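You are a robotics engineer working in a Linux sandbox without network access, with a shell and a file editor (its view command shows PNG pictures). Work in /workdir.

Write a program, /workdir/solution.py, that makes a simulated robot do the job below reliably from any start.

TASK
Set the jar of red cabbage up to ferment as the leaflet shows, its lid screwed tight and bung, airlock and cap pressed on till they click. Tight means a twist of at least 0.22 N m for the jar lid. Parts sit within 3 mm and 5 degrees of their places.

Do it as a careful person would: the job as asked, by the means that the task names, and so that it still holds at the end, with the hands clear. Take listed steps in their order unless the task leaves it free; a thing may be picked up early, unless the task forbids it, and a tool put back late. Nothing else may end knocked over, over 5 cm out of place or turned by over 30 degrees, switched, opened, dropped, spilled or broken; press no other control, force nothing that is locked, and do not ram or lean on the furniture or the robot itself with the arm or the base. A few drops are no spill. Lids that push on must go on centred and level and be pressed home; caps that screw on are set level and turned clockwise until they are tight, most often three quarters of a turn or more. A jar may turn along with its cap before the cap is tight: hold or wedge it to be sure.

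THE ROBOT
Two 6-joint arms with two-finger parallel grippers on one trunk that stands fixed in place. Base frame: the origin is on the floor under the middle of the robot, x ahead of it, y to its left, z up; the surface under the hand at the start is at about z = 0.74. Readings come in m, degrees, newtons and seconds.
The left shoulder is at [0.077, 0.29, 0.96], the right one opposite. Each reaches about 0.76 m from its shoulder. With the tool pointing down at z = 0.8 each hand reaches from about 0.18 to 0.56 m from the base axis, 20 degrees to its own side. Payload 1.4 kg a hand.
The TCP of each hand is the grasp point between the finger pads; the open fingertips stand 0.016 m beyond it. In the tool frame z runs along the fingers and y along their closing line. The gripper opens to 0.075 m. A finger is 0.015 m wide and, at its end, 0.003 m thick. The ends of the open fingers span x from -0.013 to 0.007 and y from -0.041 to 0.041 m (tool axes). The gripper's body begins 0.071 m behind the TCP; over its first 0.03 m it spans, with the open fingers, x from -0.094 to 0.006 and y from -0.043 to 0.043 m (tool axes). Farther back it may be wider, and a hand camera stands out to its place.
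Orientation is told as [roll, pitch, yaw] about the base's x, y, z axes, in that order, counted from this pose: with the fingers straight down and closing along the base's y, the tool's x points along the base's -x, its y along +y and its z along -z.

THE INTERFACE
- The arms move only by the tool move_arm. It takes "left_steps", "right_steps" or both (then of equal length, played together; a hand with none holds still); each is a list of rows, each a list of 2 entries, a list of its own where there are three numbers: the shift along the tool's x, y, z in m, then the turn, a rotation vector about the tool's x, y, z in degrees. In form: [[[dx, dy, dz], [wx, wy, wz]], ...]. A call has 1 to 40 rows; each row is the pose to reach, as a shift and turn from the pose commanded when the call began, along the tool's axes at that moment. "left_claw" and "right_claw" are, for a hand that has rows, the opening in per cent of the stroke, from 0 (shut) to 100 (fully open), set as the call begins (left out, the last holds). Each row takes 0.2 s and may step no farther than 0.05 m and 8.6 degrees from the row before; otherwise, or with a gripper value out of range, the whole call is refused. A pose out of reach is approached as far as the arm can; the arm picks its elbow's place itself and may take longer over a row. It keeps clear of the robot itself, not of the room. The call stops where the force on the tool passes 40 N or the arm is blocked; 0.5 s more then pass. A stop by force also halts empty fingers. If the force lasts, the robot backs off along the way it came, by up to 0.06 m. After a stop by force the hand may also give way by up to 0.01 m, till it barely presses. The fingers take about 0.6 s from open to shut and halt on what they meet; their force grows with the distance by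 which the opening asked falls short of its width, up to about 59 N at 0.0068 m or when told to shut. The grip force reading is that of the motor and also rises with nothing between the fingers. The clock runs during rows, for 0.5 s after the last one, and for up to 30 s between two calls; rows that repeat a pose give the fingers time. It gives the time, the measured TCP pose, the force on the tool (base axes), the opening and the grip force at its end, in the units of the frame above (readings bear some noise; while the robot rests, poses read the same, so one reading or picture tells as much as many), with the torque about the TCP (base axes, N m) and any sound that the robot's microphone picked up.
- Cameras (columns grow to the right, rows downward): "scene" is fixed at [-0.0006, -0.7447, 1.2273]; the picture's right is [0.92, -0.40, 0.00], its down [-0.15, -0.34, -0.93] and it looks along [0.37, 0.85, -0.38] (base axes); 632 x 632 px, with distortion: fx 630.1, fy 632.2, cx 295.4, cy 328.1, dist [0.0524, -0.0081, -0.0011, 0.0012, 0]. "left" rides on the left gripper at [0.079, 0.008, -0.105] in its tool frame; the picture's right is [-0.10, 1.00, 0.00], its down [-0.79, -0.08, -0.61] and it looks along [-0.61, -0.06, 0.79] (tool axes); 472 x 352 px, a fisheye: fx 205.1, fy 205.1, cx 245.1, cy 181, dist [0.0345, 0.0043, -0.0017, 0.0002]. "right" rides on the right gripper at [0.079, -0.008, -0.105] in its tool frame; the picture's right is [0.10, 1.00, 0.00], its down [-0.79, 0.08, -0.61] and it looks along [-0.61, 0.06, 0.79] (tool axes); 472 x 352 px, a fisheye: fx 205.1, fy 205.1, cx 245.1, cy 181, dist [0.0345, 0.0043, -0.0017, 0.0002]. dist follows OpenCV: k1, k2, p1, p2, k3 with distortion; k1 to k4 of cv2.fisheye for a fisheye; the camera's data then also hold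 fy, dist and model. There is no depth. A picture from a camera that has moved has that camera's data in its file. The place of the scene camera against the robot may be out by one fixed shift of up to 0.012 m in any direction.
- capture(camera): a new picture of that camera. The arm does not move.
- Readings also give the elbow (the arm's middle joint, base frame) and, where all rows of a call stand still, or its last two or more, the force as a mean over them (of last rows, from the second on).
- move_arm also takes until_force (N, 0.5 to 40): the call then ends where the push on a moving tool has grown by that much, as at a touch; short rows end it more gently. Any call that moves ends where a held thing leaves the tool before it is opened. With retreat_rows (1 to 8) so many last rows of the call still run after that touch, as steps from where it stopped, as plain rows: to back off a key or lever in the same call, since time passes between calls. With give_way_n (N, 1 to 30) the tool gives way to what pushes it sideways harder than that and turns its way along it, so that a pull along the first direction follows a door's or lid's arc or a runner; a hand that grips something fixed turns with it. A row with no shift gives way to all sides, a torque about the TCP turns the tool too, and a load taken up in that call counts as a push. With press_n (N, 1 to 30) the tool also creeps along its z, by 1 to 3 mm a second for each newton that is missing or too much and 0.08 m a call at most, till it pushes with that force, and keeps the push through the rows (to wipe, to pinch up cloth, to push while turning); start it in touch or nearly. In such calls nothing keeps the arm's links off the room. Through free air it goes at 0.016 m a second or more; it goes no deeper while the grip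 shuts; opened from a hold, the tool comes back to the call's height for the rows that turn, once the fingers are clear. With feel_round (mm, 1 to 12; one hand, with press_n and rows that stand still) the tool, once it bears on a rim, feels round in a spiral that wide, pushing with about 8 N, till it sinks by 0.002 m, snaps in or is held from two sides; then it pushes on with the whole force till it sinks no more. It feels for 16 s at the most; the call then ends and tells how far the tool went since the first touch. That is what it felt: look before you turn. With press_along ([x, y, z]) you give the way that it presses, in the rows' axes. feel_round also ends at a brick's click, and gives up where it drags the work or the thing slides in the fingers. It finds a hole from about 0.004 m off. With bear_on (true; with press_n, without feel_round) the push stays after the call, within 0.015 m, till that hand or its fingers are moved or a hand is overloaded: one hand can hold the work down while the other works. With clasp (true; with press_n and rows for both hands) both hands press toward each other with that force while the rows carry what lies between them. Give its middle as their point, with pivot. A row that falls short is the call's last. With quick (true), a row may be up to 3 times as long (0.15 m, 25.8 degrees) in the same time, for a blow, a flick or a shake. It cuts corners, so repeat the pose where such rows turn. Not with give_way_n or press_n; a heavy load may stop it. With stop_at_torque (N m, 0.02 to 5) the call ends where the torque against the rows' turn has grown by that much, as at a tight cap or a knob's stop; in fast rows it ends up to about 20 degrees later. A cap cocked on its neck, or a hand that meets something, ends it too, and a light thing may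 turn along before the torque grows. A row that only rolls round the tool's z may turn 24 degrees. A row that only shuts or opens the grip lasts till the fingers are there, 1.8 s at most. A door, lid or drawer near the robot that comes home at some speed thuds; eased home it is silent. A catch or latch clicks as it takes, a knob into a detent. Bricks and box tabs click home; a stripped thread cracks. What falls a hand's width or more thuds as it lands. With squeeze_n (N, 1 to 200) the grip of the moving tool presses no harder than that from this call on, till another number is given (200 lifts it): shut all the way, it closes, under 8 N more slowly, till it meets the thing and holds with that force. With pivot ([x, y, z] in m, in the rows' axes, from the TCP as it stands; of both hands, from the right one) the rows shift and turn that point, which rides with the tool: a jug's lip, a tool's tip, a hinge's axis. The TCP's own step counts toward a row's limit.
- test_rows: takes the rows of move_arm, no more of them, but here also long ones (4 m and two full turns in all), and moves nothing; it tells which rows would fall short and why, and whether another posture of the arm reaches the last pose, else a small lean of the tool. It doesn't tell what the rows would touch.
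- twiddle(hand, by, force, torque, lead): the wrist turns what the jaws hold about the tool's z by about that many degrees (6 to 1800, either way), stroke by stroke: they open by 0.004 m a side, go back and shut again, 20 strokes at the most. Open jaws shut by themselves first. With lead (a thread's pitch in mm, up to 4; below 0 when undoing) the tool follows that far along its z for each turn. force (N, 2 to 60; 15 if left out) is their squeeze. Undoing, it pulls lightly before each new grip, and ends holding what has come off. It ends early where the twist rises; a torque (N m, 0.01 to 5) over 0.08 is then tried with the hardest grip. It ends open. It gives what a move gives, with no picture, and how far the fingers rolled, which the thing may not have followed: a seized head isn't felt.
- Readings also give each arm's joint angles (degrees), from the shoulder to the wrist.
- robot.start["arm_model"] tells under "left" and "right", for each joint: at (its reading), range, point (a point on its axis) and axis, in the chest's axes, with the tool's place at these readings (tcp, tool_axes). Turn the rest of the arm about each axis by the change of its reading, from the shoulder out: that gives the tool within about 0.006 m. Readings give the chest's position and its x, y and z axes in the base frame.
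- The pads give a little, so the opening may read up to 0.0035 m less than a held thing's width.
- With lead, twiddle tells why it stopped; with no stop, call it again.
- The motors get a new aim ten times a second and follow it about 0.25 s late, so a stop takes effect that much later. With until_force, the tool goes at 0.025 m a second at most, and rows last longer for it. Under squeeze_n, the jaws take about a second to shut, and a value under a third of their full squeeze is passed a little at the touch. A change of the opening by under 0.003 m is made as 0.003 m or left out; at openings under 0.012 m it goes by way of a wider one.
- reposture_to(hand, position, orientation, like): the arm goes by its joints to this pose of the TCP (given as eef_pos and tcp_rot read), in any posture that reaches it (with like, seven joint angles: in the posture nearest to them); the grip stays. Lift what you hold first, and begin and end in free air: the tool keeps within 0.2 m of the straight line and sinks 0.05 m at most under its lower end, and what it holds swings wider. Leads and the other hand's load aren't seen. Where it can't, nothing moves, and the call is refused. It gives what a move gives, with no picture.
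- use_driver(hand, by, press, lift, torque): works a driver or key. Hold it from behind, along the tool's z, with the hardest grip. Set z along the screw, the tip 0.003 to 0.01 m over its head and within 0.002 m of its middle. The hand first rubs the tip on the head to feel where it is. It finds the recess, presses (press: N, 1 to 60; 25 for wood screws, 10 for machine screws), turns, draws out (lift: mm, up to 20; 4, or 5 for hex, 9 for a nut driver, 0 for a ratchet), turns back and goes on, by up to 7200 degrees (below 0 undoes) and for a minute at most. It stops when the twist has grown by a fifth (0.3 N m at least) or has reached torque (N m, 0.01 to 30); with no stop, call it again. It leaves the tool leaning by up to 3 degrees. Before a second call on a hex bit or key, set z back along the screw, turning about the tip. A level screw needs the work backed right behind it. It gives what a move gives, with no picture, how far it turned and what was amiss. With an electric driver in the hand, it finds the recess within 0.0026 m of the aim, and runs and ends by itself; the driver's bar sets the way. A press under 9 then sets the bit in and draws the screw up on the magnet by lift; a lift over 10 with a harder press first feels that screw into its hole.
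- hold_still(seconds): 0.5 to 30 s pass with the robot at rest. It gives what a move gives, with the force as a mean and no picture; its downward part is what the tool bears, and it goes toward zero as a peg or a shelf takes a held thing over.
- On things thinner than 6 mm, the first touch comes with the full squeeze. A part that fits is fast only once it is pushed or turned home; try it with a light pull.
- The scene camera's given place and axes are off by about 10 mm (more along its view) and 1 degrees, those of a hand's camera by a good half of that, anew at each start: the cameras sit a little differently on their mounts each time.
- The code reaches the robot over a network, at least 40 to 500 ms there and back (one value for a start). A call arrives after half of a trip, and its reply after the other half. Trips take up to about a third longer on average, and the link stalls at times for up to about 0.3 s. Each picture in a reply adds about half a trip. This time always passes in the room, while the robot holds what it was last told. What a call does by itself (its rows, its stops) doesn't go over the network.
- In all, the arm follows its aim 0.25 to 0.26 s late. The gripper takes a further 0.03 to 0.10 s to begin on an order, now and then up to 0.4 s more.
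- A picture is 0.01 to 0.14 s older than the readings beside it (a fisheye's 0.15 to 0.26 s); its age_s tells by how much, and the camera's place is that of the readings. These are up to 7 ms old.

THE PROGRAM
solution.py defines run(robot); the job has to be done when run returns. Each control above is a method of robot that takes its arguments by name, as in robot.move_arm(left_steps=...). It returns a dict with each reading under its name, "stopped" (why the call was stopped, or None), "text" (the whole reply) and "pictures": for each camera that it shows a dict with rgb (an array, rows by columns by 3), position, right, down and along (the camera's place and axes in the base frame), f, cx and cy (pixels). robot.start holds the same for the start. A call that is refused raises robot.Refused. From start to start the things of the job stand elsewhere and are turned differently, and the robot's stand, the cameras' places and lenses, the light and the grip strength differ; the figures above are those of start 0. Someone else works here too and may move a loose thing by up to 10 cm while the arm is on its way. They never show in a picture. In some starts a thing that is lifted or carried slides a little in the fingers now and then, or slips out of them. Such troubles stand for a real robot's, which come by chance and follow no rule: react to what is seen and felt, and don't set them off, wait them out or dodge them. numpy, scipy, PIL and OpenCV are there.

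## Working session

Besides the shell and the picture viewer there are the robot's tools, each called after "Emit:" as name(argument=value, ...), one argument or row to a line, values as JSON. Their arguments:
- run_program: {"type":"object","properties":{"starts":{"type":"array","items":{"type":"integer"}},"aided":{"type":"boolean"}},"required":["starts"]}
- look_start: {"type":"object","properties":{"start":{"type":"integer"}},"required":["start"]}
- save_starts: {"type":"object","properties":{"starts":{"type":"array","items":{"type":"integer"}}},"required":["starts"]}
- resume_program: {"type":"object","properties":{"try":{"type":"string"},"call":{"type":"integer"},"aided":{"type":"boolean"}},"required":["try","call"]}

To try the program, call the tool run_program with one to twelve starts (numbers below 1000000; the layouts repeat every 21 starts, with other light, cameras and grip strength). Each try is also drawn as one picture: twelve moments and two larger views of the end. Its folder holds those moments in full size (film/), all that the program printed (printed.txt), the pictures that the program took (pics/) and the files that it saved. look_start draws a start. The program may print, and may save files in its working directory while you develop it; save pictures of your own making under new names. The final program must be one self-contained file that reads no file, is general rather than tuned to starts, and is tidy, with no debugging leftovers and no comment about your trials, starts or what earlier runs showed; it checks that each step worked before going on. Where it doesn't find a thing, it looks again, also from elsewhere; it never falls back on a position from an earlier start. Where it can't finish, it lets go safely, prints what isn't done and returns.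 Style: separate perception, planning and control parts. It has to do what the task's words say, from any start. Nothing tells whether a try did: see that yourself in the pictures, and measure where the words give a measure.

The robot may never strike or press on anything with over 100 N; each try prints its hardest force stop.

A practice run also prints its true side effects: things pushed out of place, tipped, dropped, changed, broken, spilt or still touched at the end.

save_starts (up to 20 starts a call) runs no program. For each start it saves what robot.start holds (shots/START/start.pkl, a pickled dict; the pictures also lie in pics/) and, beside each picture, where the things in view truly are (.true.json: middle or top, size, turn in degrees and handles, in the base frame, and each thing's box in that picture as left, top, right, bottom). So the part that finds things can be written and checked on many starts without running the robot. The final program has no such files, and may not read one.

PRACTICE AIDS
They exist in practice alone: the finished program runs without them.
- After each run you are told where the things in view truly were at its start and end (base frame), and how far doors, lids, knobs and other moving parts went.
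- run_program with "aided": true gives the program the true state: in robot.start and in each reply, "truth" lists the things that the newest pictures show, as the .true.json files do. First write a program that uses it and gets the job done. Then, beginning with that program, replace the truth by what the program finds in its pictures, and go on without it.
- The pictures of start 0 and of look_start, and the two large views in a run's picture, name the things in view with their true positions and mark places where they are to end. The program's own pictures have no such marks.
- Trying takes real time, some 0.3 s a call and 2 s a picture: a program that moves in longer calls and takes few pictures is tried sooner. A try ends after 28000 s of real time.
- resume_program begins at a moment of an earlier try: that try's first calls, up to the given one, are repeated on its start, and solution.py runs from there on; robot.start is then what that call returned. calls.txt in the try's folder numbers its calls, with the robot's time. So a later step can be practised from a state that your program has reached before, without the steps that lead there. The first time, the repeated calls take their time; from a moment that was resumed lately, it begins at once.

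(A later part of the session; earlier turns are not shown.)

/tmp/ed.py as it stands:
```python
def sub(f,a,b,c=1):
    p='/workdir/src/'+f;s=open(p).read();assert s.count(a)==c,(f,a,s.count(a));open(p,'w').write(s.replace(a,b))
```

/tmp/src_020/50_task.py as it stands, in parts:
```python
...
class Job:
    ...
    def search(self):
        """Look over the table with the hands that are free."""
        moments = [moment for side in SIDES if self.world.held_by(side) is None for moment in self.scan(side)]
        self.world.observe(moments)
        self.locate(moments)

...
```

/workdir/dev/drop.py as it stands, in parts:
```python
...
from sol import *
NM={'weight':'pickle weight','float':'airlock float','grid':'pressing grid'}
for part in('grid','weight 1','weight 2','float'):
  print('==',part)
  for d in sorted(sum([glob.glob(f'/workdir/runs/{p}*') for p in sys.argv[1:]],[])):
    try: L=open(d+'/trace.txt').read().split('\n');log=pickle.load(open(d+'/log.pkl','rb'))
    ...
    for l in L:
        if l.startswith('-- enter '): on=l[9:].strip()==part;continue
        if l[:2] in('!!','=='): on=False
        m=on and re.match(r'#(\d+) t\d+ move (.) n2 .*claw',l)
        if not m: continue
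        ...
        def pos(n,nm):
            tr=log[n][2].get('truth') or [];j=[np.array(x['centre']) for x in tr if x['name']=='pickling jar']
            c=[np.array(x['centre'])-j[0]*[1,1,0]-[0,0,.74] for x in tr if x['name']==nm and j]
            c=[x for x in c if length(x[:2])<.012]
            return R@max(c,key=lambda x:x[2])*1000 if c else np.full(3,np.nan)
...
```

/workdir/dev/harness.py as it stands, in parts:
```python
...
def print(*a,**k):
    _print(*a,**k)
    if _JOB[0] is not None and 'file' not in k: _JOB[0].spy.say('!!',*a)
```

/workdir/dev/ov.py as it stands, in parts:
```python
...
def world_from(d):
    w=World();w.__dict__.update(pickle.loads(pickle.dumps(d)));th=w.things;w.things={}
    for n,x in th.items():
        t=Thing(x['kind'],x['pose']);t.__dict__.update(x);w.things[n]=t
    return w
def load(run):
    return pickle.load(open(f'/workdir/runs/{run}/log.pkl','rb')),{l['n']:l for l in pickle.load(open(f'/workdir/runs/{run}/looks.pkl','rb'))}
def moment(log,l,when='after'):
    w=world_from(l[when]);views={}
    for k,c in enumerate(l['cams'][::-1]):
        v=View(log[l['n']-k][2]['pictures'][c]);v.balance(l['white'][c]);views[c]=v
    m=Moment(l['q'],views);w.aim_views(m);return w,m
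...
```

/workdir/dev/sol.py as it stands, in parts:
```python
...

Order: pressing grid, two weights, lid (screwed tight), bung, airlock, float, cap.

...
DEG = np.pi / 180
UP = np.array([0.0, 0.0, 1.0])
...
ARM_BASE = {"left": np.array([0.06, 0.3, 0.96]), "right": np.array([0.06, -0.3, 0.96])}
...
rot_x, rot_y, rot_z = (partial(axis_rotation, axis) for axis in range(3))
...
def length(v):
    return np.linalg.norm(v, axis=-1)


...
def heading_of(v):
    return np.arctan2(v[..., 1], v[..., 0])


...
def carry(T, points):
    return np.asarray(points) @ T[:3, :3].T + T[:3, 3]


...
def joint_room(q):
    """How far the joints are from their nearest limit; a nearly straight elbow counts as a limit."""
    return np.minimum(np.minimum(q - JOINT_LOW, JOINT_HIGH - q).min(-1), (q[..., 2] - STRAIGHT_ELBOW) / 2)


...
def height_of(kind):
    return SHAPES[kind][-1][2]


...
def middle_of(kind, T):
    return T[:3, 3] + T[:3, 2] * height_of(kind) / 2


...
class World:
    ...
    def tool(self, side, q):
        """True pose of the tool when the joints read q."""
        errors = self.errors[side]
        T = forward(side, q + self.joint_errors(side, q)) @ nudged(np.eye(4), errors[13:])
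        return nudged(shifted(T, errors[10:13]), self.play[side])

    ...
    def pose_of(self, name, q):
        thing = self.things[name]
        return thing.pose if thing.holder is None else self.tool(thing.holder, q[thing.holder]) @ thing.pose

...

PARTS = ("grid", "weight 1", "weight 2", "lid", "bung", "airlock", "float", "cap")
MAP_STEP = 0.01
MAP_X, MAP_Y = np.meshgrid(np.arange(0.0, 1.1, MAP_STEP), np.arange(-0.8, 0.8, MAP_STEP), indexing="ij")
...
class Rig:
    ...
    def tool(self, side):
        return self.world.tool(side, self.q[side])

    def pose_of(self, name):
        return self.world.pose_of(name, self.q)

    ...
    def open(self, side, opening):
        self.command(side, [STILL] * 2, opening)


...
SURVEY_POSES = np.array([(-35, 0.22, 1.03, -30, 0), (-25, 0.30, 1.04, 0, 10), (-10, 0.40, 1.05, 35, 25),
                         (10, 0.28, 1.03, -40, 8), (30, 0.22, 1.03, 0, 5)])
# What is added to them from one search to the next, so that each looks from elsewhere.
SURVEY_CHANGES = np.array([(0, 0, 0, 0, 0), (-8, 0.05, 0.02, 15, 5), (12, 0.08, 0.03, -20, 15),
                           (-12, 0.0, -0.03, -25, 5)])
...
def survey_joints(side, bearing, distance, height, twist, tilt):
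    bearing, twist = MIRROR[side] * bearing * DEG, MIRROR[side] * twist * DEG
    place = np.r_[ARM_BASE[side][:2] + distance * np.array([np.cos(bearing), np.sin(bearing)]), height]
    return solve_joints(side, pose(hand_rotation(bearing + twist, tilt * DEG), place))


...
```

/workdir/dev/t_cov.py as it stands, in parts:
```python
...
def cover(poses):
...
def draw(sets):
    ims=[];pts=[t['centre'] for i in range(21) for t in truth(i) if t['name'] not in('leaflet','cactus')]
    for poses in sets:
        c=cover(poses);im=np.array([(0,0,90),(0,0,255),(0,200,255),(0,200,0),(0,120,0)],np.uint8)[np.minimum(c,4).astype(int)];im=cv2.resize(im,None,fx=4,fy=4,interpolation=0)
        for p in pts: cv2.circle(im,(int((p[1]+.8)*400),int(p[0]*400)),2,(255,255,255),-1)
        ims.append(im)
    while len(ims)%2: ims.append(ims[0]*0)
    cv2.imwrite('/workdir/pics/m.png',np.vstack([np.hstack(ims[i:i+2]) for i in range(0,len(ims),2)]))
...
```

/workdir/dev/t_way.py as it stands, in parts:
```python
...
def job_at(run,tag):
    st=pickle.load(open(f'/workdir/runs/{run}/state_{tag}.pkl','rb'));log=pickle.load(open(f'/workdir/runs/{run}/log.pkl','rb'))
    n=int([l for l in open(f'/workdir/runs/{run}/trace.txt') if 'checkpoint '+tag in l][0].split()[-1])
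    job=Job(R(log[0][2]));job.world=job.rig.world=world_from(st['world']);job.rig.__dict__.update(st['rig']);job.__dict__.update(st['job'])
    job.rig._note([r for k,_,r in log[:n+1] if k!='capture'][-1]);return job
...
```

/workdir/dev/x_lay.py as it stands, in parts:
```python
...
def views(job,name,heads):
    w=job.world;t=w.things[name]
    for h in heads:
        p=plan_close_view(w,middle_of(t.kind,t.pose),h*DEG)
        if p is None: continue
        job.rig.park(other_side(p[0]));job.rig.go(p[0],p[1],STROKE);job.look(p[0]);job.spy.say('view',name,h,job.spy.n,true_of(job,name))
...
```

View /workdir/pics/m.png

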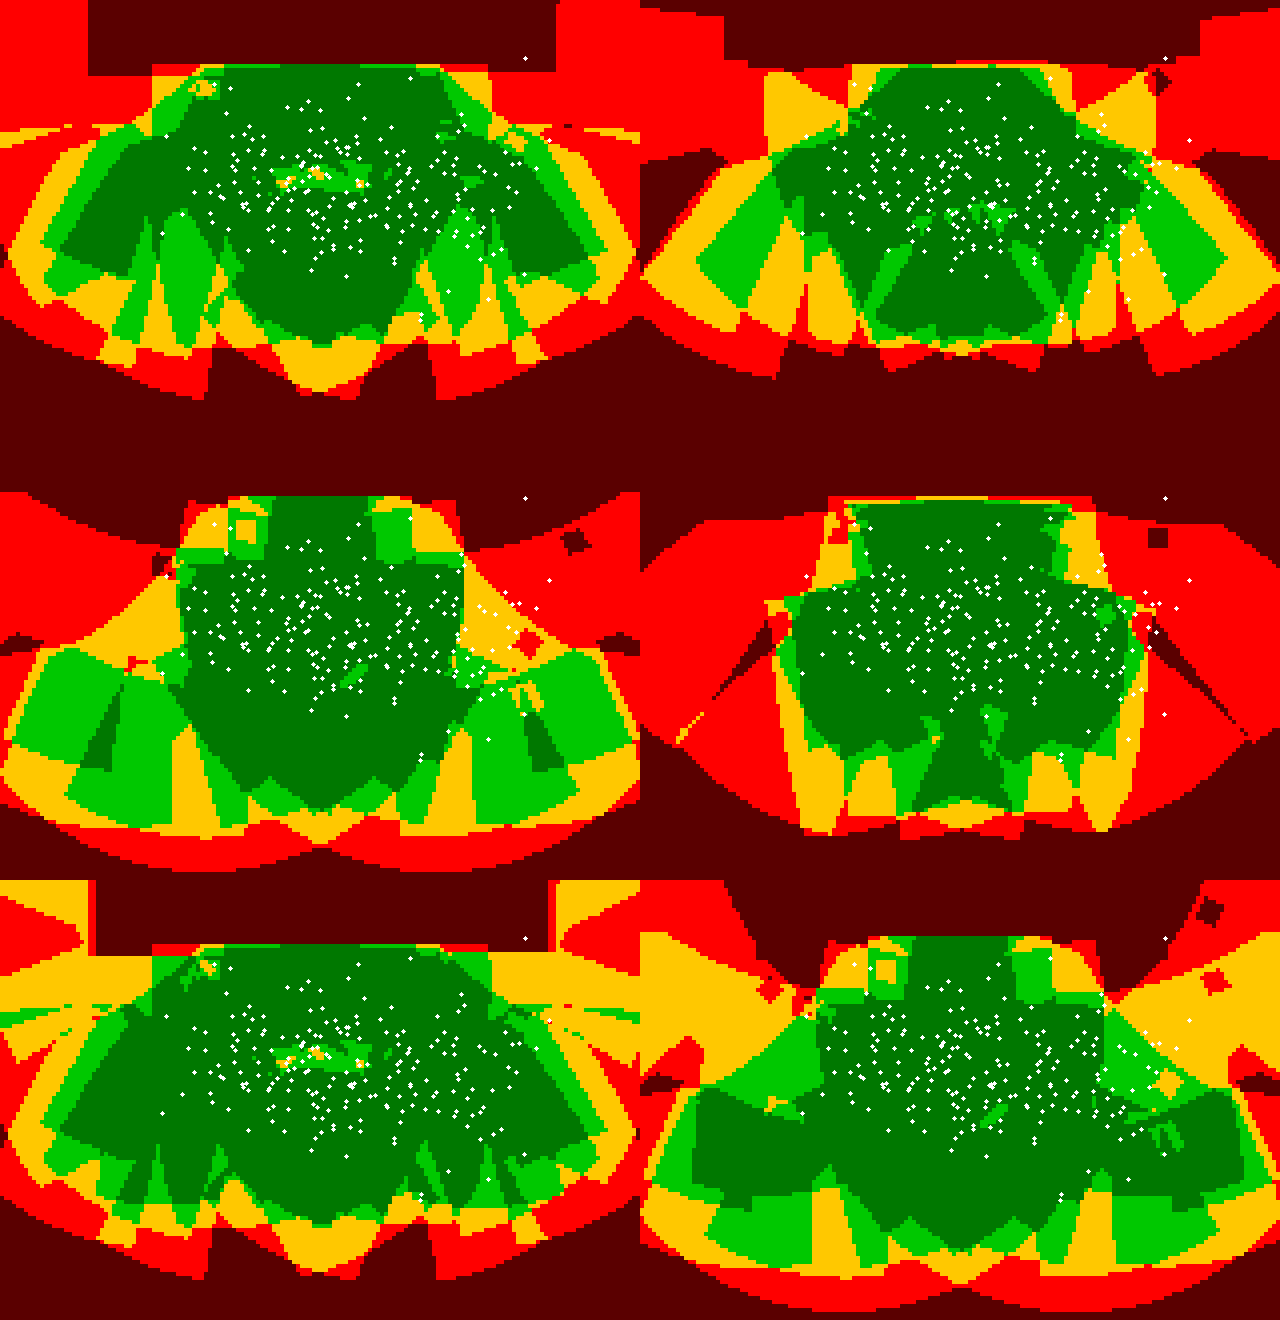

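```bash
cd /workdir && cat > /tmp/t.py <<'E'
import sys;sys.path.insert(0,'/workdir/dev')
from t_cov import *
A=np.vstack([SURVEY_POSES,[(45,.33,1.03,70,0),(65,.26,1.03,0,0)]])
B=np.vstack([SURVEY_POSES,[(65,.27,1.03,-20,0),(50,.34,1.03,75,0)]])
draw([A+d for d in SURVEY_CHANGES]+[B,B+SURVEY_CHANGES[1]])
for v in np.vstack([A,B[-2:]]): print(v,survey_joints('left',*v)/DEG)
E
python3 /tmp/t.py
```

```text
no reach [45.    0.33  1.03 70.    0.  ]
no reach [45.    0.33  1.03 70.    0.  ]
no reach [-18.     0.45   1.07  50.    30.  ]
no reach [37.    0.38  1.05 85.    5.  ]
no reach [57.    0.31  1.05 15.    5.  ]
no reach [-18.     0.45   1.07  50.    30.  ]
no reach [37.    0.38  1.05 85.    5.  ]
no reach [57.    0.31  1.05 15.    5.  ]
no reach [57.    0.41  1.06 50.   15.  ]
no reach [57.    0.41  1.06 50.   15.  ]
no reach [50.    0.34  1.03 75.    0.  ]
no reach [50.    0.34  1.03 75.    0.  ]
no reach [-18.     0.45   1.07  50.    30.  ]
no reach [57.    0.32  1.05 -5.    5.  ]
no reach [42.    0.39  1.05 90.    5.  ]
no reach [-18.     0.45   1.07  50.    30.  ]
no reach [57.    0.32  1.05 -5.    5.  ]
no reach [42.    0.39  1.05 90.    5.  ]
[-35.     0.22   1.03 -30.     0.  ] [-39.87  -1.92  95.05  86.87  -0.   -25.13]
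[-25.     0.3    1.04   0.    10.  ] [-25.     8.13  81.15  80.71   0.     0.  ]
[-10.     0.4    1.05  35.    25.  ] [-12.67  20.15  64.88  74.71  14.97  34.98]
[ 10.     0.28   1.03 -40.     8.  ] [  7.46   4.51  87.53  81.6   -4.86 -37.19]
[30.    0.22  1.03  0.    5.  ] [30.   -5.27 97.5  82.77 -0.   -0.  ]
[45.    0.33  1.03 70.    0.  ] [51.83 18.19 71.9  89.91 -0.   63.17]
[65.    0.26  1.03  0.    0.  ] [65.    7.96 84.61 87.43 -0.    0.  ]
[ 65.     0.27   1.03 -20.     0.  ] [ 62.23   9.71  82.58  87.71  -0.   -17.23]
[50.    0.34  1.03 75.    0.  ] [56.9  19.81 69.72 90.47 -0.   68.1 ]
```

View /workdir/pics/m.png

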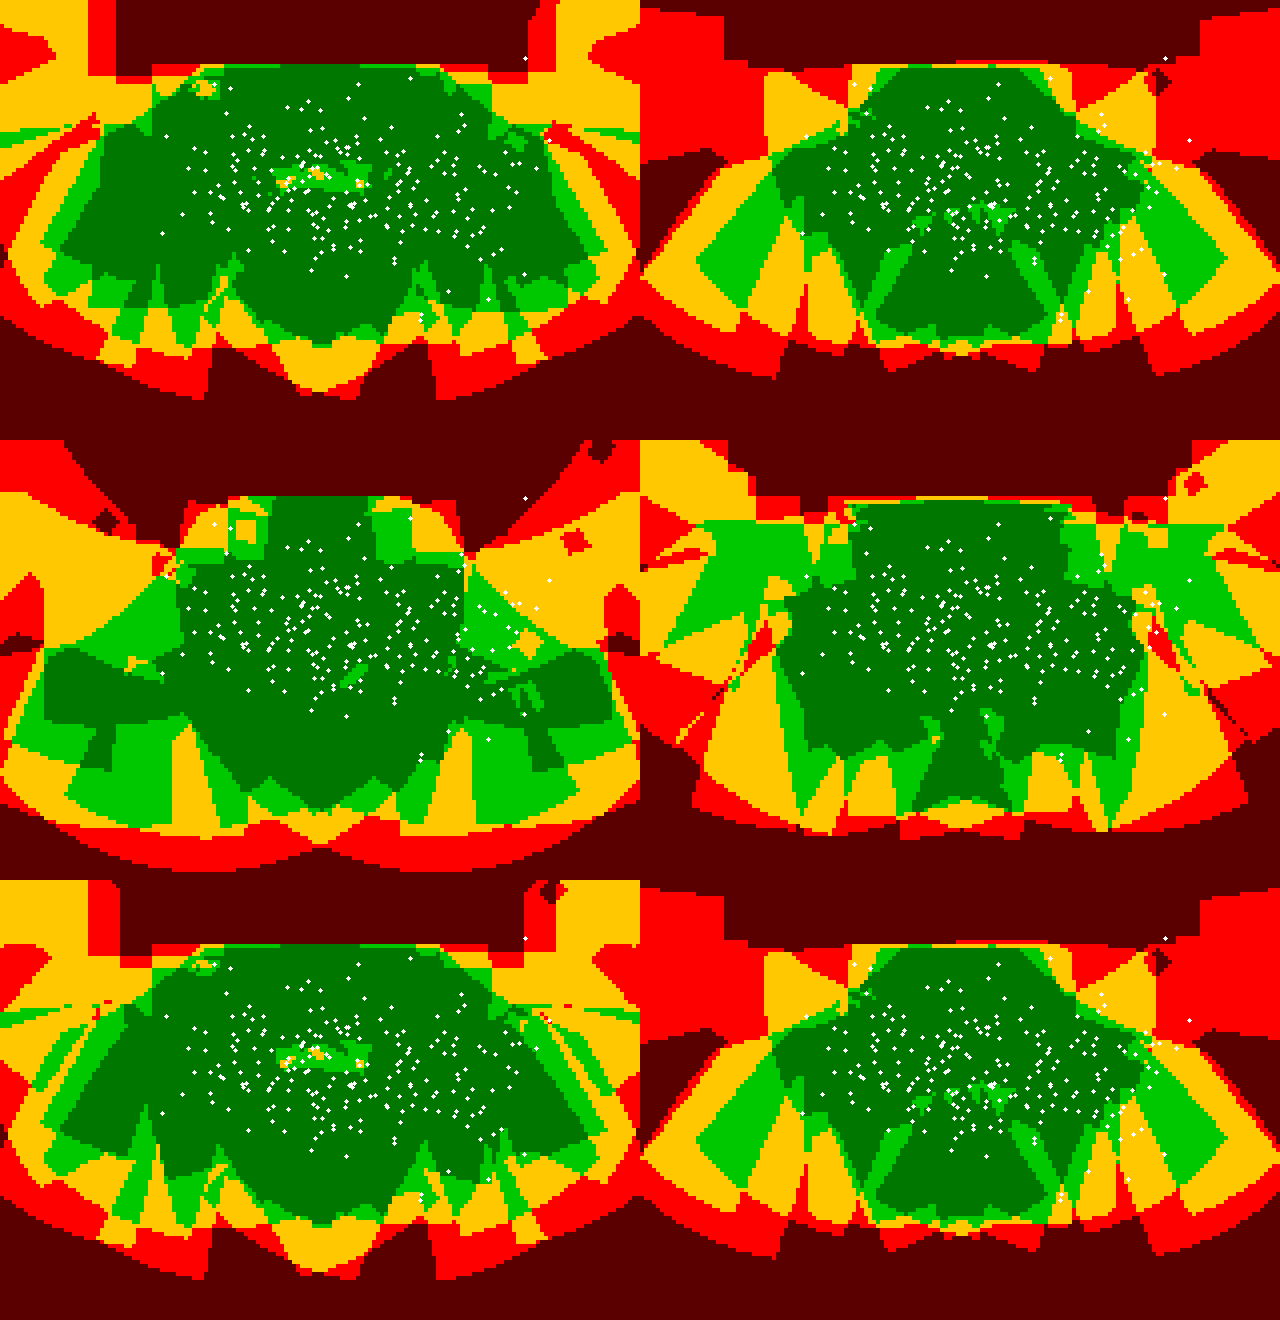

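```bash
cd /workdir && cat > /tmp/t.py <<'E'
import sys;sys.path.insert(0,'/workdir/dev')
import t_cov
from t_cov import *
import itertools,io,contextlib
CH=np.array([(0, 0, 0, 0, 0), (-8, 0.04, 0.01, 15, 8), (12, 0.06, 0.02, -20, 15),(-12, 0.0, -0.03, -25, 5)])
rel=np.dstack([MAP_X,MAP_Y])-ARM_BASE['left'][:2];d=length(rel);b=heading_of(rel)/DEG
target=(d>.17)&(d<.55)&(b>15)&(b<85)&((MAP_X>.2)|(MAP_Y>.5))
base=cover(SURVEY_POSES)
C={}
for val in itertools.product((40,50,60,70,80),(.18,.22,.26,.30),(.99,1.02),(-30,0,30,60),(0,5)):
    if all(joint_room(survey_joints('left',*(val+c)))>1*DEG for c in CH): C[val]=cover([val])[target]
print(len(C))
sc=sorted(((np.minimum(base[target]+C[a]+C[b],3)**.5).mean(),a,b) for a,b in itertools.combinations(C,2))[::-1]
for s in sc[:8]: print(s)
A=np.vstack([SURVEY_POSES,sc[0][1:]]);draw([A+c for c in CH])
E
python3 /tmp/t.py
```

```text
310
(np.float64(1.6766500290834665), (60, 0.3, 1.02, -30, 5), (70, 0.3, 1.02, -30, 5))
(np.float64(1.6749770256643188), (60, 0.3, 1.02, -30, 0), (70, 0.3, 1.02, -30, 5))
(np.float64(1.6728441690419265), (60, 0.3, 1.02, -30, 5), (60, 0.3, 1.02, 0, 5))
(np.float64(1.6724350455269246), (60, 0.3, 1.02, -30, 0), (60, 0.3, 1.02, 0, 5))
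(np.float64(1.6722122629682723), (60, 0.3, 1.02, -30, 5), (70, 0.3, 1.02, -30, 0))
(np.float64(1.6722006949977133), (60, 0.3, 0.99, -30, 5), (70, 0.3, 1.02, -30, 5))
(np.float64(1.6713477440560338), (60, 0.3, 1.02, -30, 5), (80, 0.3, 1.02, 30, 5))
(np.float64(1.6705392595491244), (60, 0.3, 1.02, -30, 0), (70, 0.3, 1.02, -30, 0))
```

View /workdir/pics/m.png

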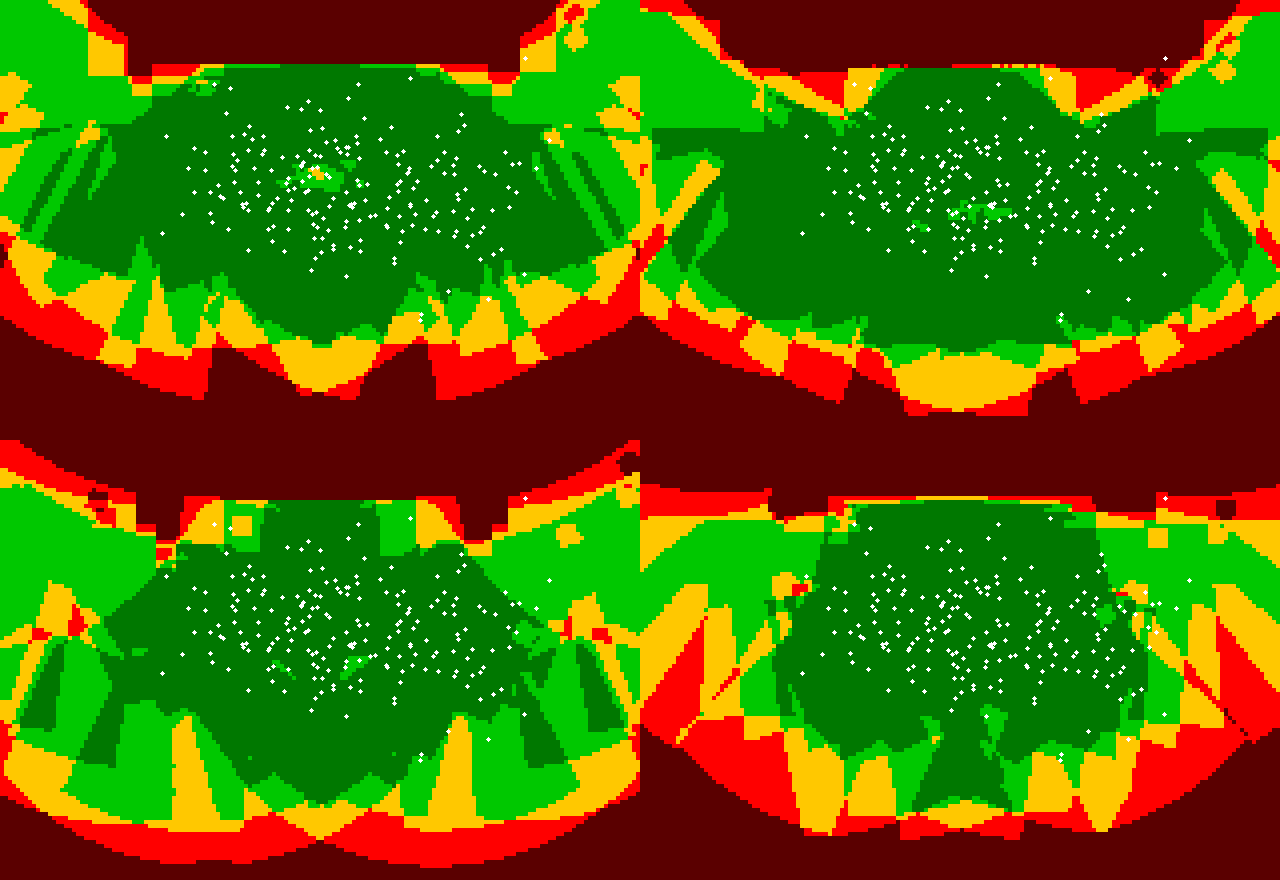

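```bash
cd /workdir && python3 - <<'E'
import sys;sys.path.insert(0,'/tmp')
from ed import sub
sub('50_task.py','''(30, 0.22, 1.03, 0, 5)])''','''(30, 0.22, 1.03, 0, 5), (60, 0.30, 1.03, -30, 7),
                         (75, 0.28, 1.02, 10, 5)])''')
sub('50_task.py','(-8, 0.05, 0.02, 15, 5), (12, 0.08, 0.03, -20, 15)','(-8, 0.04, 0.01, 15, 8), (12, 0.06, 0.02, -20, 15)')
E
python3 dev/build.py; python3 - <<'E'
import sys;sys.path.insert(0,'/workdir/dev')
from sol import *
print(np.array([[joint_room(survey_joints('left',*(v+c)))/DEG for v in SURVEY_POSES] for c in SURVEY_CHANGES]).round(1))
E
cat > dev/bias.py <<'E'
"""bias.py prefix... : at the last look before a part is let go: true and estimated offset from its base, (ahead, beside)"""
import sys,glob,re,pickle,numpy as np
sys.path.insert(0,'/workdir/dev')
from ov import *
NM={'weight':'pickle weight','float':'airlock float','grid':'pressing grid','jar':'pickling jar','airlock':'airlock'}
res={}
for d in sorted(sum([glob.glob(f'/workdir/runs/{p}*') for p in sys.argv[1:]],[])):
    try: L=open(d+'/trace.txt').read().split('\n');log,looks=load(d.split('/')[-1])
    except Exception: continue
    part=None
    for l in L:
        if l.startswith('-- enter '): part=l[9:].strip();cnt=0;continue
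        if l[:2] in('!!','=='): part=None
        if part not in('grid','weight 1','weight 2','float'): continue
        m=re.match(r'#(\d+) t\d+ move (.) n2 .*claw',l)
        if not m: continue
        n=int(m.group(1))-1
        if n not in looks: continue
        lk=looks[n];w=world_from(lk['after']);side=w.things[part].holder;T=w.pose_of(part,lk['q']);R=rot_z(-(heading_of(w.tool(side,lk['q'][side])[:3,1])-np.pi/2))
        base='airlock' if part=='float' else 'jar';B=w.things[base].pose;kind=part.split()[0]
        est=R@(middle_of(kind,T)-carry(B,UP*height_of(base if base!='jar' else 'jar')))*1000
        tr=log[n][2]['truth'];j=[np.array(x['centre']) for x in tr if x['name']==NM[base]];c=[np.array(x['centre']) for x in tr if x['name']==NM[kind]]
        if j and c:
            c=max(c,key=lambda x:x[2]);res.setdefault(part,[]).append((d.split('/')[-1].replace('start',''),side[0],len(lk['cams']),est[:2],(R@(c-j[0]))[:2]*1000))
        part=None
for k,v in res.items():
    e,t=np.array([x[3] for x in v]),np.array([x[4] for x in v])
    print(k,len(v),'est',e.mean(0),e.std(0),'true',t.mean(0),t.std(0),'true-est',(t-e).mean(0),(t-e).std(0))
    print('   ',' '.join('%s%s%d e(%.1f,%.1f) t(%.1f,%.1f)'%(x[0],x[1],x[2],*x[3],*x[4]) for x in v if length(x[4])>1.9))
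E
python3 dev/bias.py 034 035
```

```text
[[ 1.1  7.3 13.3  6.4  5.2  5.6  7.2]
 [ 5.7 12.4  7.3 12.1 10.4 11.1 11.2]
 [ 5.1 17.5 21.5  5.2 14.8  7.5 17.8]
 [10.  18.5 30.  12.6 15.2 13.8 19. ]]
grid 24 est [1.22 0.16] [0.36 0.31] true [0.77 0.49] [0.75 0.48] true-est [-0.45  0.33] [0.52 0.53]
    034_46l2 e(1.6,0.1) t(1.7,1.0) 034_52l2 e(1.4,0.3) t(1.6,1.2) 035_64l2 e(1.2,0.2) t(1.8,0.9) 035_67l2 e(2.0,-0.0) t(2.2,0.2) 035_73l2 e(1.6,0.4) t(1.6,1.1) 035_83l2 e(1.4,-0.2) t(1.5,1.3)
weight 1 24 est [1.02 0.08] [0.48 0.37] true [0.58 0.21] [0.58 0.57] true-est [-0.45  0.13] [0.57 0.57]
    035_64l2 e(0.7,0.7) t(1.4,1.7)
weight 2 22 est [ 1.33 -0.  ] [0.62 0.61] true [ 0.74 -0.08] [0.74 1.29] true-est [-0.59 -0.07] [0.45 1.05]
    034_43r2 e(1.8,0.8) t(1.5,-1.3) 034_46l2 e(1.7,0.9) t(1.2,1.9) 034_54l2 e(1.2,-1.2) t(0.8,-4.0) 034_58l2 e(1.2,-0.2) t(-0.2,-2.2) 035_65l2 e(2.5,0.2) t(2.1,2.4) 035_80l2 e(2.9,-1.0) t(2.2,-0.3)
float 20 est [0.7  0.19] [0.47 0.76] true [ 0.62 -0.01] [0.72 0.8 ] true-est [-0.08 -0.19] [0.63 0.42]
    034_44l2 e(1.7,-1.1) t(1.9,-1.2) 035_76r2 e(0.2,3.1) t(1.4,2.4)
```

```bash
cd /workdir && awk '/-- enter weight 2/,/===== lid/' runs/035_start65/trace.txt | cut -c1-230; cat dev/rel.py
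```

```text
-- enter weight 2
#127 t195 move l n4 d[12.1  0.3 15.2]  -> p[573.2  20.5 919.8] F[ 0.3 -0.2 -0.5] M[0.02, 0.04, -0.01] w51.5 g26  
#128 capture left
#129 capture right
   seen l.cab:14/115 l.jar:0/28 l.grid:16/155 l.w1:92/146 l.w2:114/121 l.float:26/26 l.cap:11/16 r.cab:26/112 r.jar:48/87 r.grid:4/169 r.w1:40/48 r.w2:69/69 r.lid:72/75 r.airlock:53/53
   held weight 2 true[ -2.   3. 159.] tilt1 est[ -1.3   2.3 160. ] tilt0.2 err[ 0.7 -0.7  1. ] inhand [ 2.2 -0.   7.3] sd [0.3 0.1 0.5]
#130 t198 move l n8 d[11.1 -0.4 12.4]  -> p[573.7  20.  901.7] F[-0.2  0.   0. ] M[0.01, 0.0, 0.03] w51.5 g26  
#131 capture left
#132 capture right
   seen l.cab:12/122 l.jar:3/42 l.grid:6/126 l.w1:83/109 l.w2:75/103 l.float:26/26 r.cab:25/115 r.jar:50/87 r.grid:0/151 r.w1:27/32 r.w2:34/41 r.lid:66/75 r.airlock:52/53
   held weight 2 true[ -1.   3. 141.] tilt1 est[ -0.1   1.3 140.8] tilt0.3 err[ 0.9 -1.7 -0.2] inhand [ 2.  -0.1  7.6] sd [0.3 0.1 0.5]
#133 t200 move l n3 d[4.1 0.1 3.4]  -> p[572.4  20.  893. ] F[ 2.6 -1.5 -0.3] M[-0.04, -0.01, -0.01] w51.5 g26  
#134 t202 move l n3 d[-5.  -1.1  1.8]  -> p[576.5  16.8 897. ] F[-3.7  2.2 -1.4] M[0.01, 0.02, 0.0] w51.5 g26  
#135 capture left
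#136 capture right
   seen l.cab:10/120 l.jar:0/40 l.grid:0/139 l.w1:74/104 l.w2:71/92 l.float:24/24 r.cab:24/116 r.jar:52/87 r.grid:2/142 r.w1:22/27 r.w2:34/36 r.lid:70/75 r.airlock:53/53
   held weight 2 true[  3.   2. 137.] tilt1 est[  2.3  -0.2 135.9] tilt0.6 err[-0.7 -2.2 -1.1] inhand [ 2.1 -0.1  7.5] sd [0.3 0.1 0.5]
#137 t204 move l n3 d[-0.7 -0.9  0.2]  -> p[576.9  16.9 897. ] F[-2.9  1.7 -1.2] M[0.02, 0.01, 0.0] w51.5 g26  
#138 t205 move l n3 d[-0.2 -0.6 -0. ]  -> p[576.8  16.5 896.5] F[ 0.7 -0.4 -1. ] M[-0.03, 0.0, -0.01] w51.5 g26  
#139 t206 move l n3 d[-0.3 -0.4 -0.2]  -> p[576.6  16.1 896.9] F[-1.   0.9 -1.5] M[-0.03, 0.02, 0.02] w51.5 g26  
#140 capture left
#141 capture right
   seen l.cab:5/121 l.jar:0/40 l.grid:0/142 l.w1:68/100 l.w2:62/89 l.float:26/26 r.cab:21/114 r.jar:52/87 r.grid:0/149 r.w1:24/28 r.w2:27/35 r.lid:71/75 r.airlock:53/53
   held weight 2 true[  3.   2. 136.] tilt1 est[  2.5  -0.6 135.4] tilt0.3 err[-0.5 -2.6 -0.6] inhand [ 2.3 -0.1  7.4] sd [0.3 0.1 0.5]
#142 t209 move l n3 d[-0.3 -0.7 -0. ]  -> p[576.6  16.  897. ] F[-0.7  0.6 -0.9] M[-0.03, 0.02, 0.01] w51.5 g26  
#143 t210 move l n3 d[-0.2 -0.4 -0.1]  -> p[576.2  15.6 897.1] F[ 2.3 -0.8 -0.5] M[0.01, 0.03, 0.0] w51.5 g26  
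#144 capture left
#145 capture right
   seen l.cab:11/121 l.jar:0/40 l.grid:0/141 l.w1:73/103 l.w2:55/90 l.float:25/25 r.cab:21/112 r.jar:48/87 r.grid:5/135 r.w1:23/27 r.w2:21/35 r.lid:71/75 r.airlock:53/53
   held weight 2 true[  3.   1. 136.] tilt1 est[  2.3  -1.  135.8] tilt0.1 err[-0.7 -2.  -0.2] inhand [ 2.3 -0.1  7.3] sd [0.3 0.1 0.5]
#146 t212 move l n2 d[0. 0. 0.] {'left_claw': 80.0} -> p[577.2  14.4 898.2] F[ 2.2 -0.9 -0. ] M[0.02, 0.03, 0.0] w59.6 g0  
#147 t214 move l n6 d[-28.    0.1 -29.9]  -> p[579.3  13.3 941.7] F[-1.5  0.8 -0.6] M[-0.01, -0.02, 0.0] w59.6 g0  
#148 capture left
#149 capture right
   seen l.cab:14/87 l.grid:65/178 l.w1:44/71 l.w2:51/71 r.cab:26/110 r.jar:49/87 r.grid:4/151 r.w1:18/22 r.w2:40/52 r.lid:71/75 r.airlock:53/53
   check weight 2 true[  3.   1. 128.] tilt0 est[  2.2  -0.1 127.9] tilt0.8 err[-0.8 -1.1 -0.1] [('weight', np.int64(71), np.int64(51)), ('weight', np.int64(52), np.int64(40))]
===== weight 2 true[  3.   1. 128.] tilt0 est[  2.    0.5 127.9] tilt0.0 err[-1.  -0.5 -0.1]
== checkpoint weight2 149
===== lid
"""rel.py name run... : truth of a part against the jar while it is near the axis"""
import pickle,numpy as np,sys
for run in sys.argv[2:]:
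    log=pickle.load(open(f'/workdir/runs/{run}/log.pkl','rb'));last=None;out=[]
    for n,(nm,kw,r) in enumerate(log):
        j=[x for x in r.get('truth',[]) if x['name']=='pickling jar']
        if not j: continue
        j=np.array(j[0]['centre'])*[1,1,0]+[0,0,.74]
        t=[(*np.round((np.array(x['centre'])-j)*1000).astype(int).tolist(),x['tilt']) for x in r['truth'] if any(x['name'].endswith(k) for k in sys.argv[1].split(','))]
        t=[x for x in t if abs(x[0])<9 and abs(x[1])<9]
        if t and t!=last: out.append('%d%s:%s'%(n,'*' if any('claw' in k for k in kw) else '',str(t).replace(' ','')[1:-1]));last=t
    print(run,' '.join(out))
```

```bash
cd /workdir && python3 dev/ov.py 035_start65 2 60,0,420,300 2 141 149 && cp pics/m.png /tmp/m1.png && python3 dev/ov.py 034_start54 2 60,0,420,300 2 $(awk '/-- enter weight 2/,/===== lid/' runs/034_start54/trace.txt | grep "capture right" | tail -2 | head -1 | sed 's/#\([0-9]*\).*/\1/') && python3 -c "
import cv2,numpy as np
cv2.imwrite('/workdir/pics/m.png',np.vstack([cv2.imread('/tmp/m1.png'),cv2.imread('/workdir/pics/m.png')]))"
```

```text
(no output)
```

View /workdir/pics/m.png

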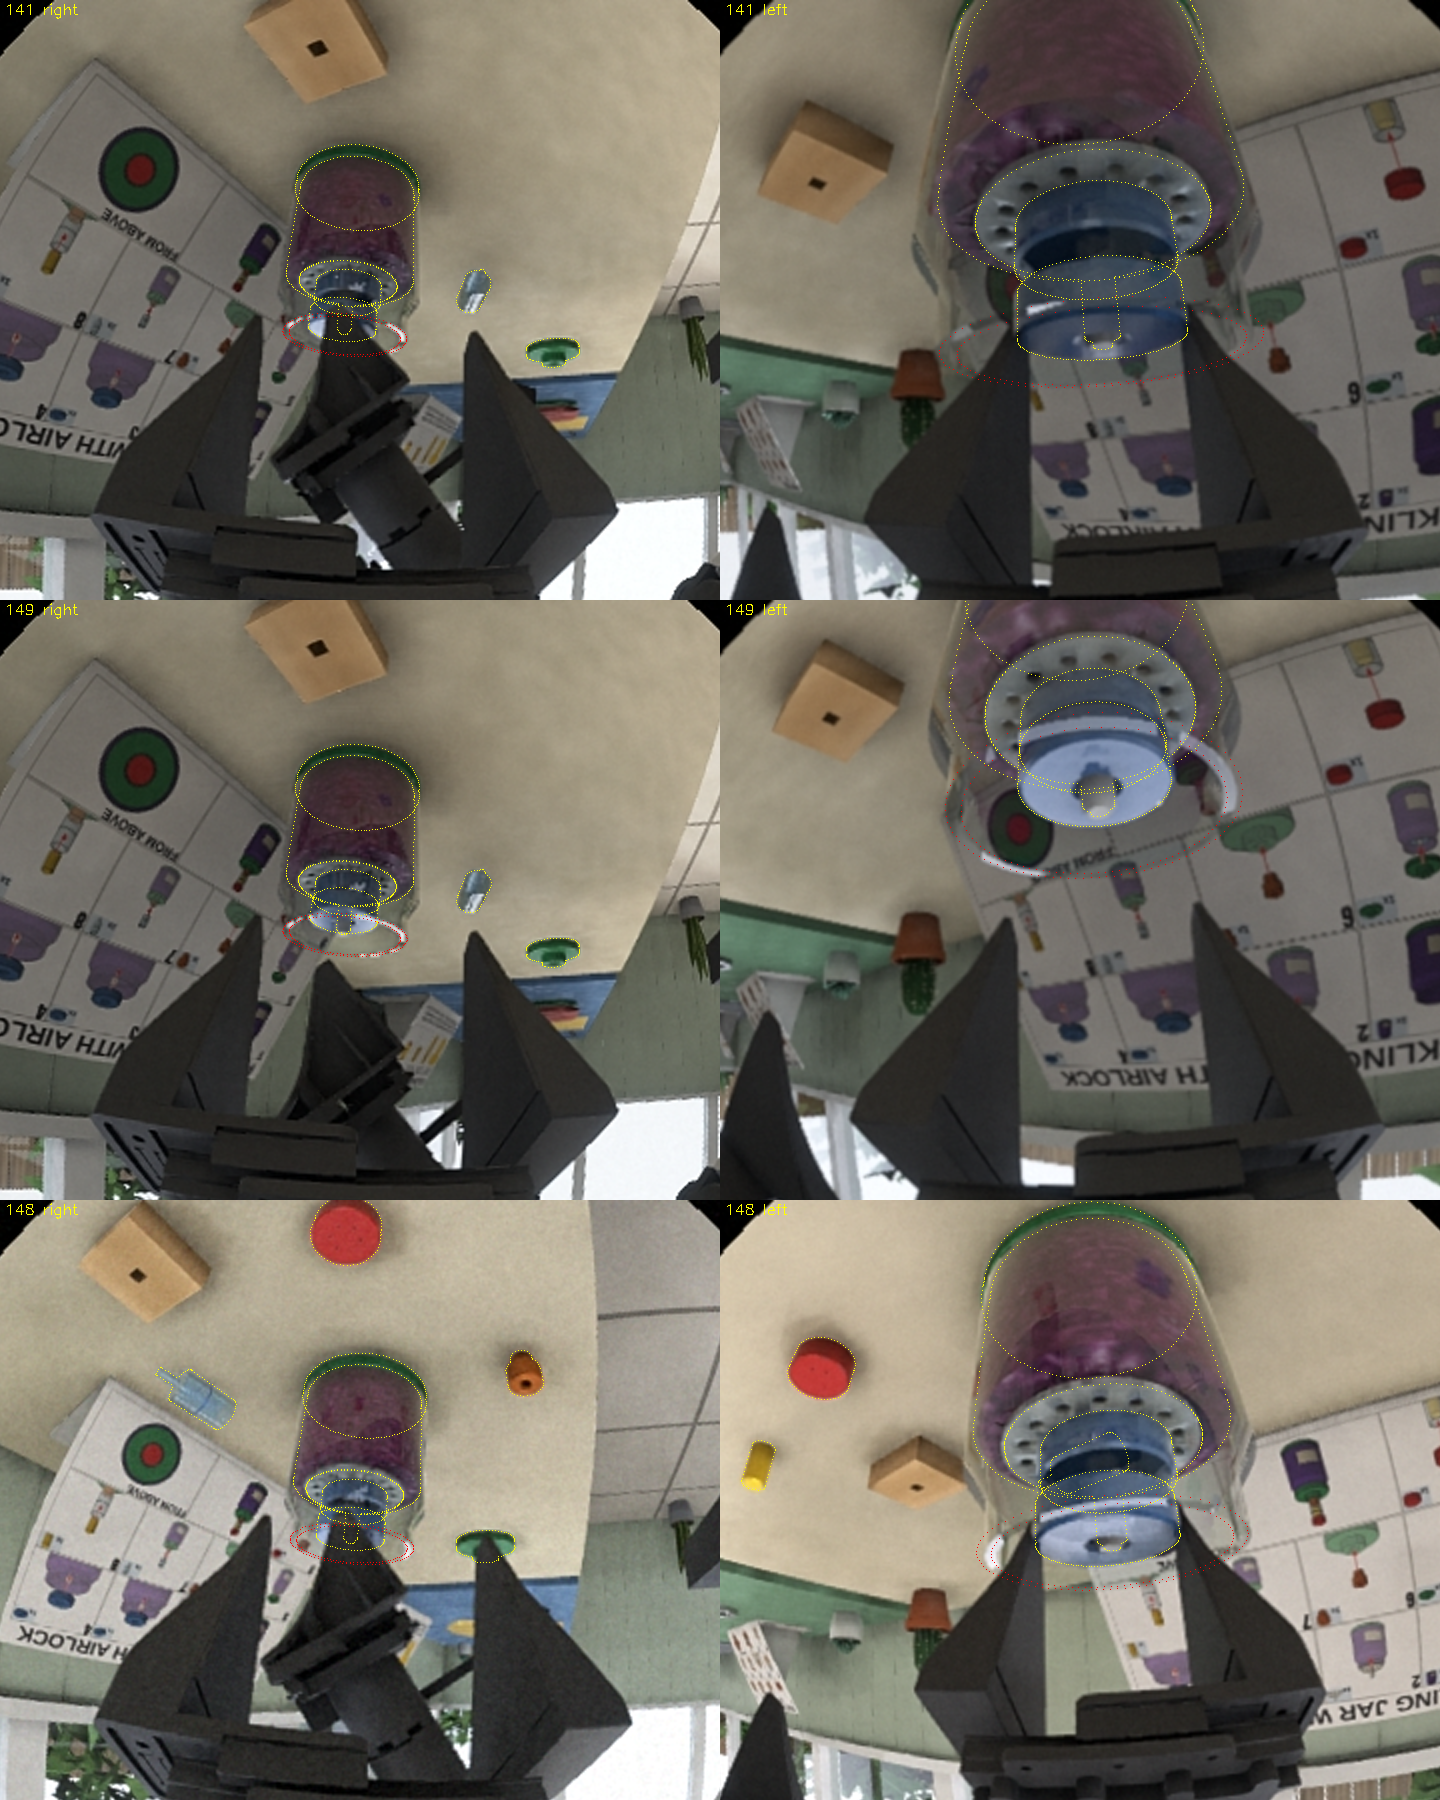

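```bash
cd /workdir && cat > /tmp/t.py <<'E'
import sys,glob,re;sys.path.insert(0,'/workdir/dev')
from ov import *
ims=[]
for run in ['035_start65','034_start54','034_start43','034_start58','035_start80','034_start46','035_start69','035_start78']:
    log,looks=load(run);L=open(f'/workdir/runs/{run}/trace.txt').read().split('-- enter weight 2')[-1]
    n=int(re.search(r'#(\d+) t\d+ move (.) n2 .*claw',L).group(1))-1
    w,m=moment(log,looks[n]);v=m.views[w.things['weight 2'].holder]
    im=np.clip((v.rgb[:200,110:380,::-1].astype(float)/np.percentile(v.rgb[:150,110:380],97))**1.2*255,0,255).astype(np.uint8);im=cv2.resize(im,None,fx=2.5,fy=2.5,interpolation=cv2.INTER_CUBIC);cv2.putText(im,run,(4,14),0,0.5,(0,255,255),1);ims.append(im)
cv2.imwrite('/workdir/pics/m.png',np.vstack([np.hstack(ims[i:i+2]) for i in range(0,len(ims),2)]))
E
python3 /tmp/t.py
```

```text
(no output)
```

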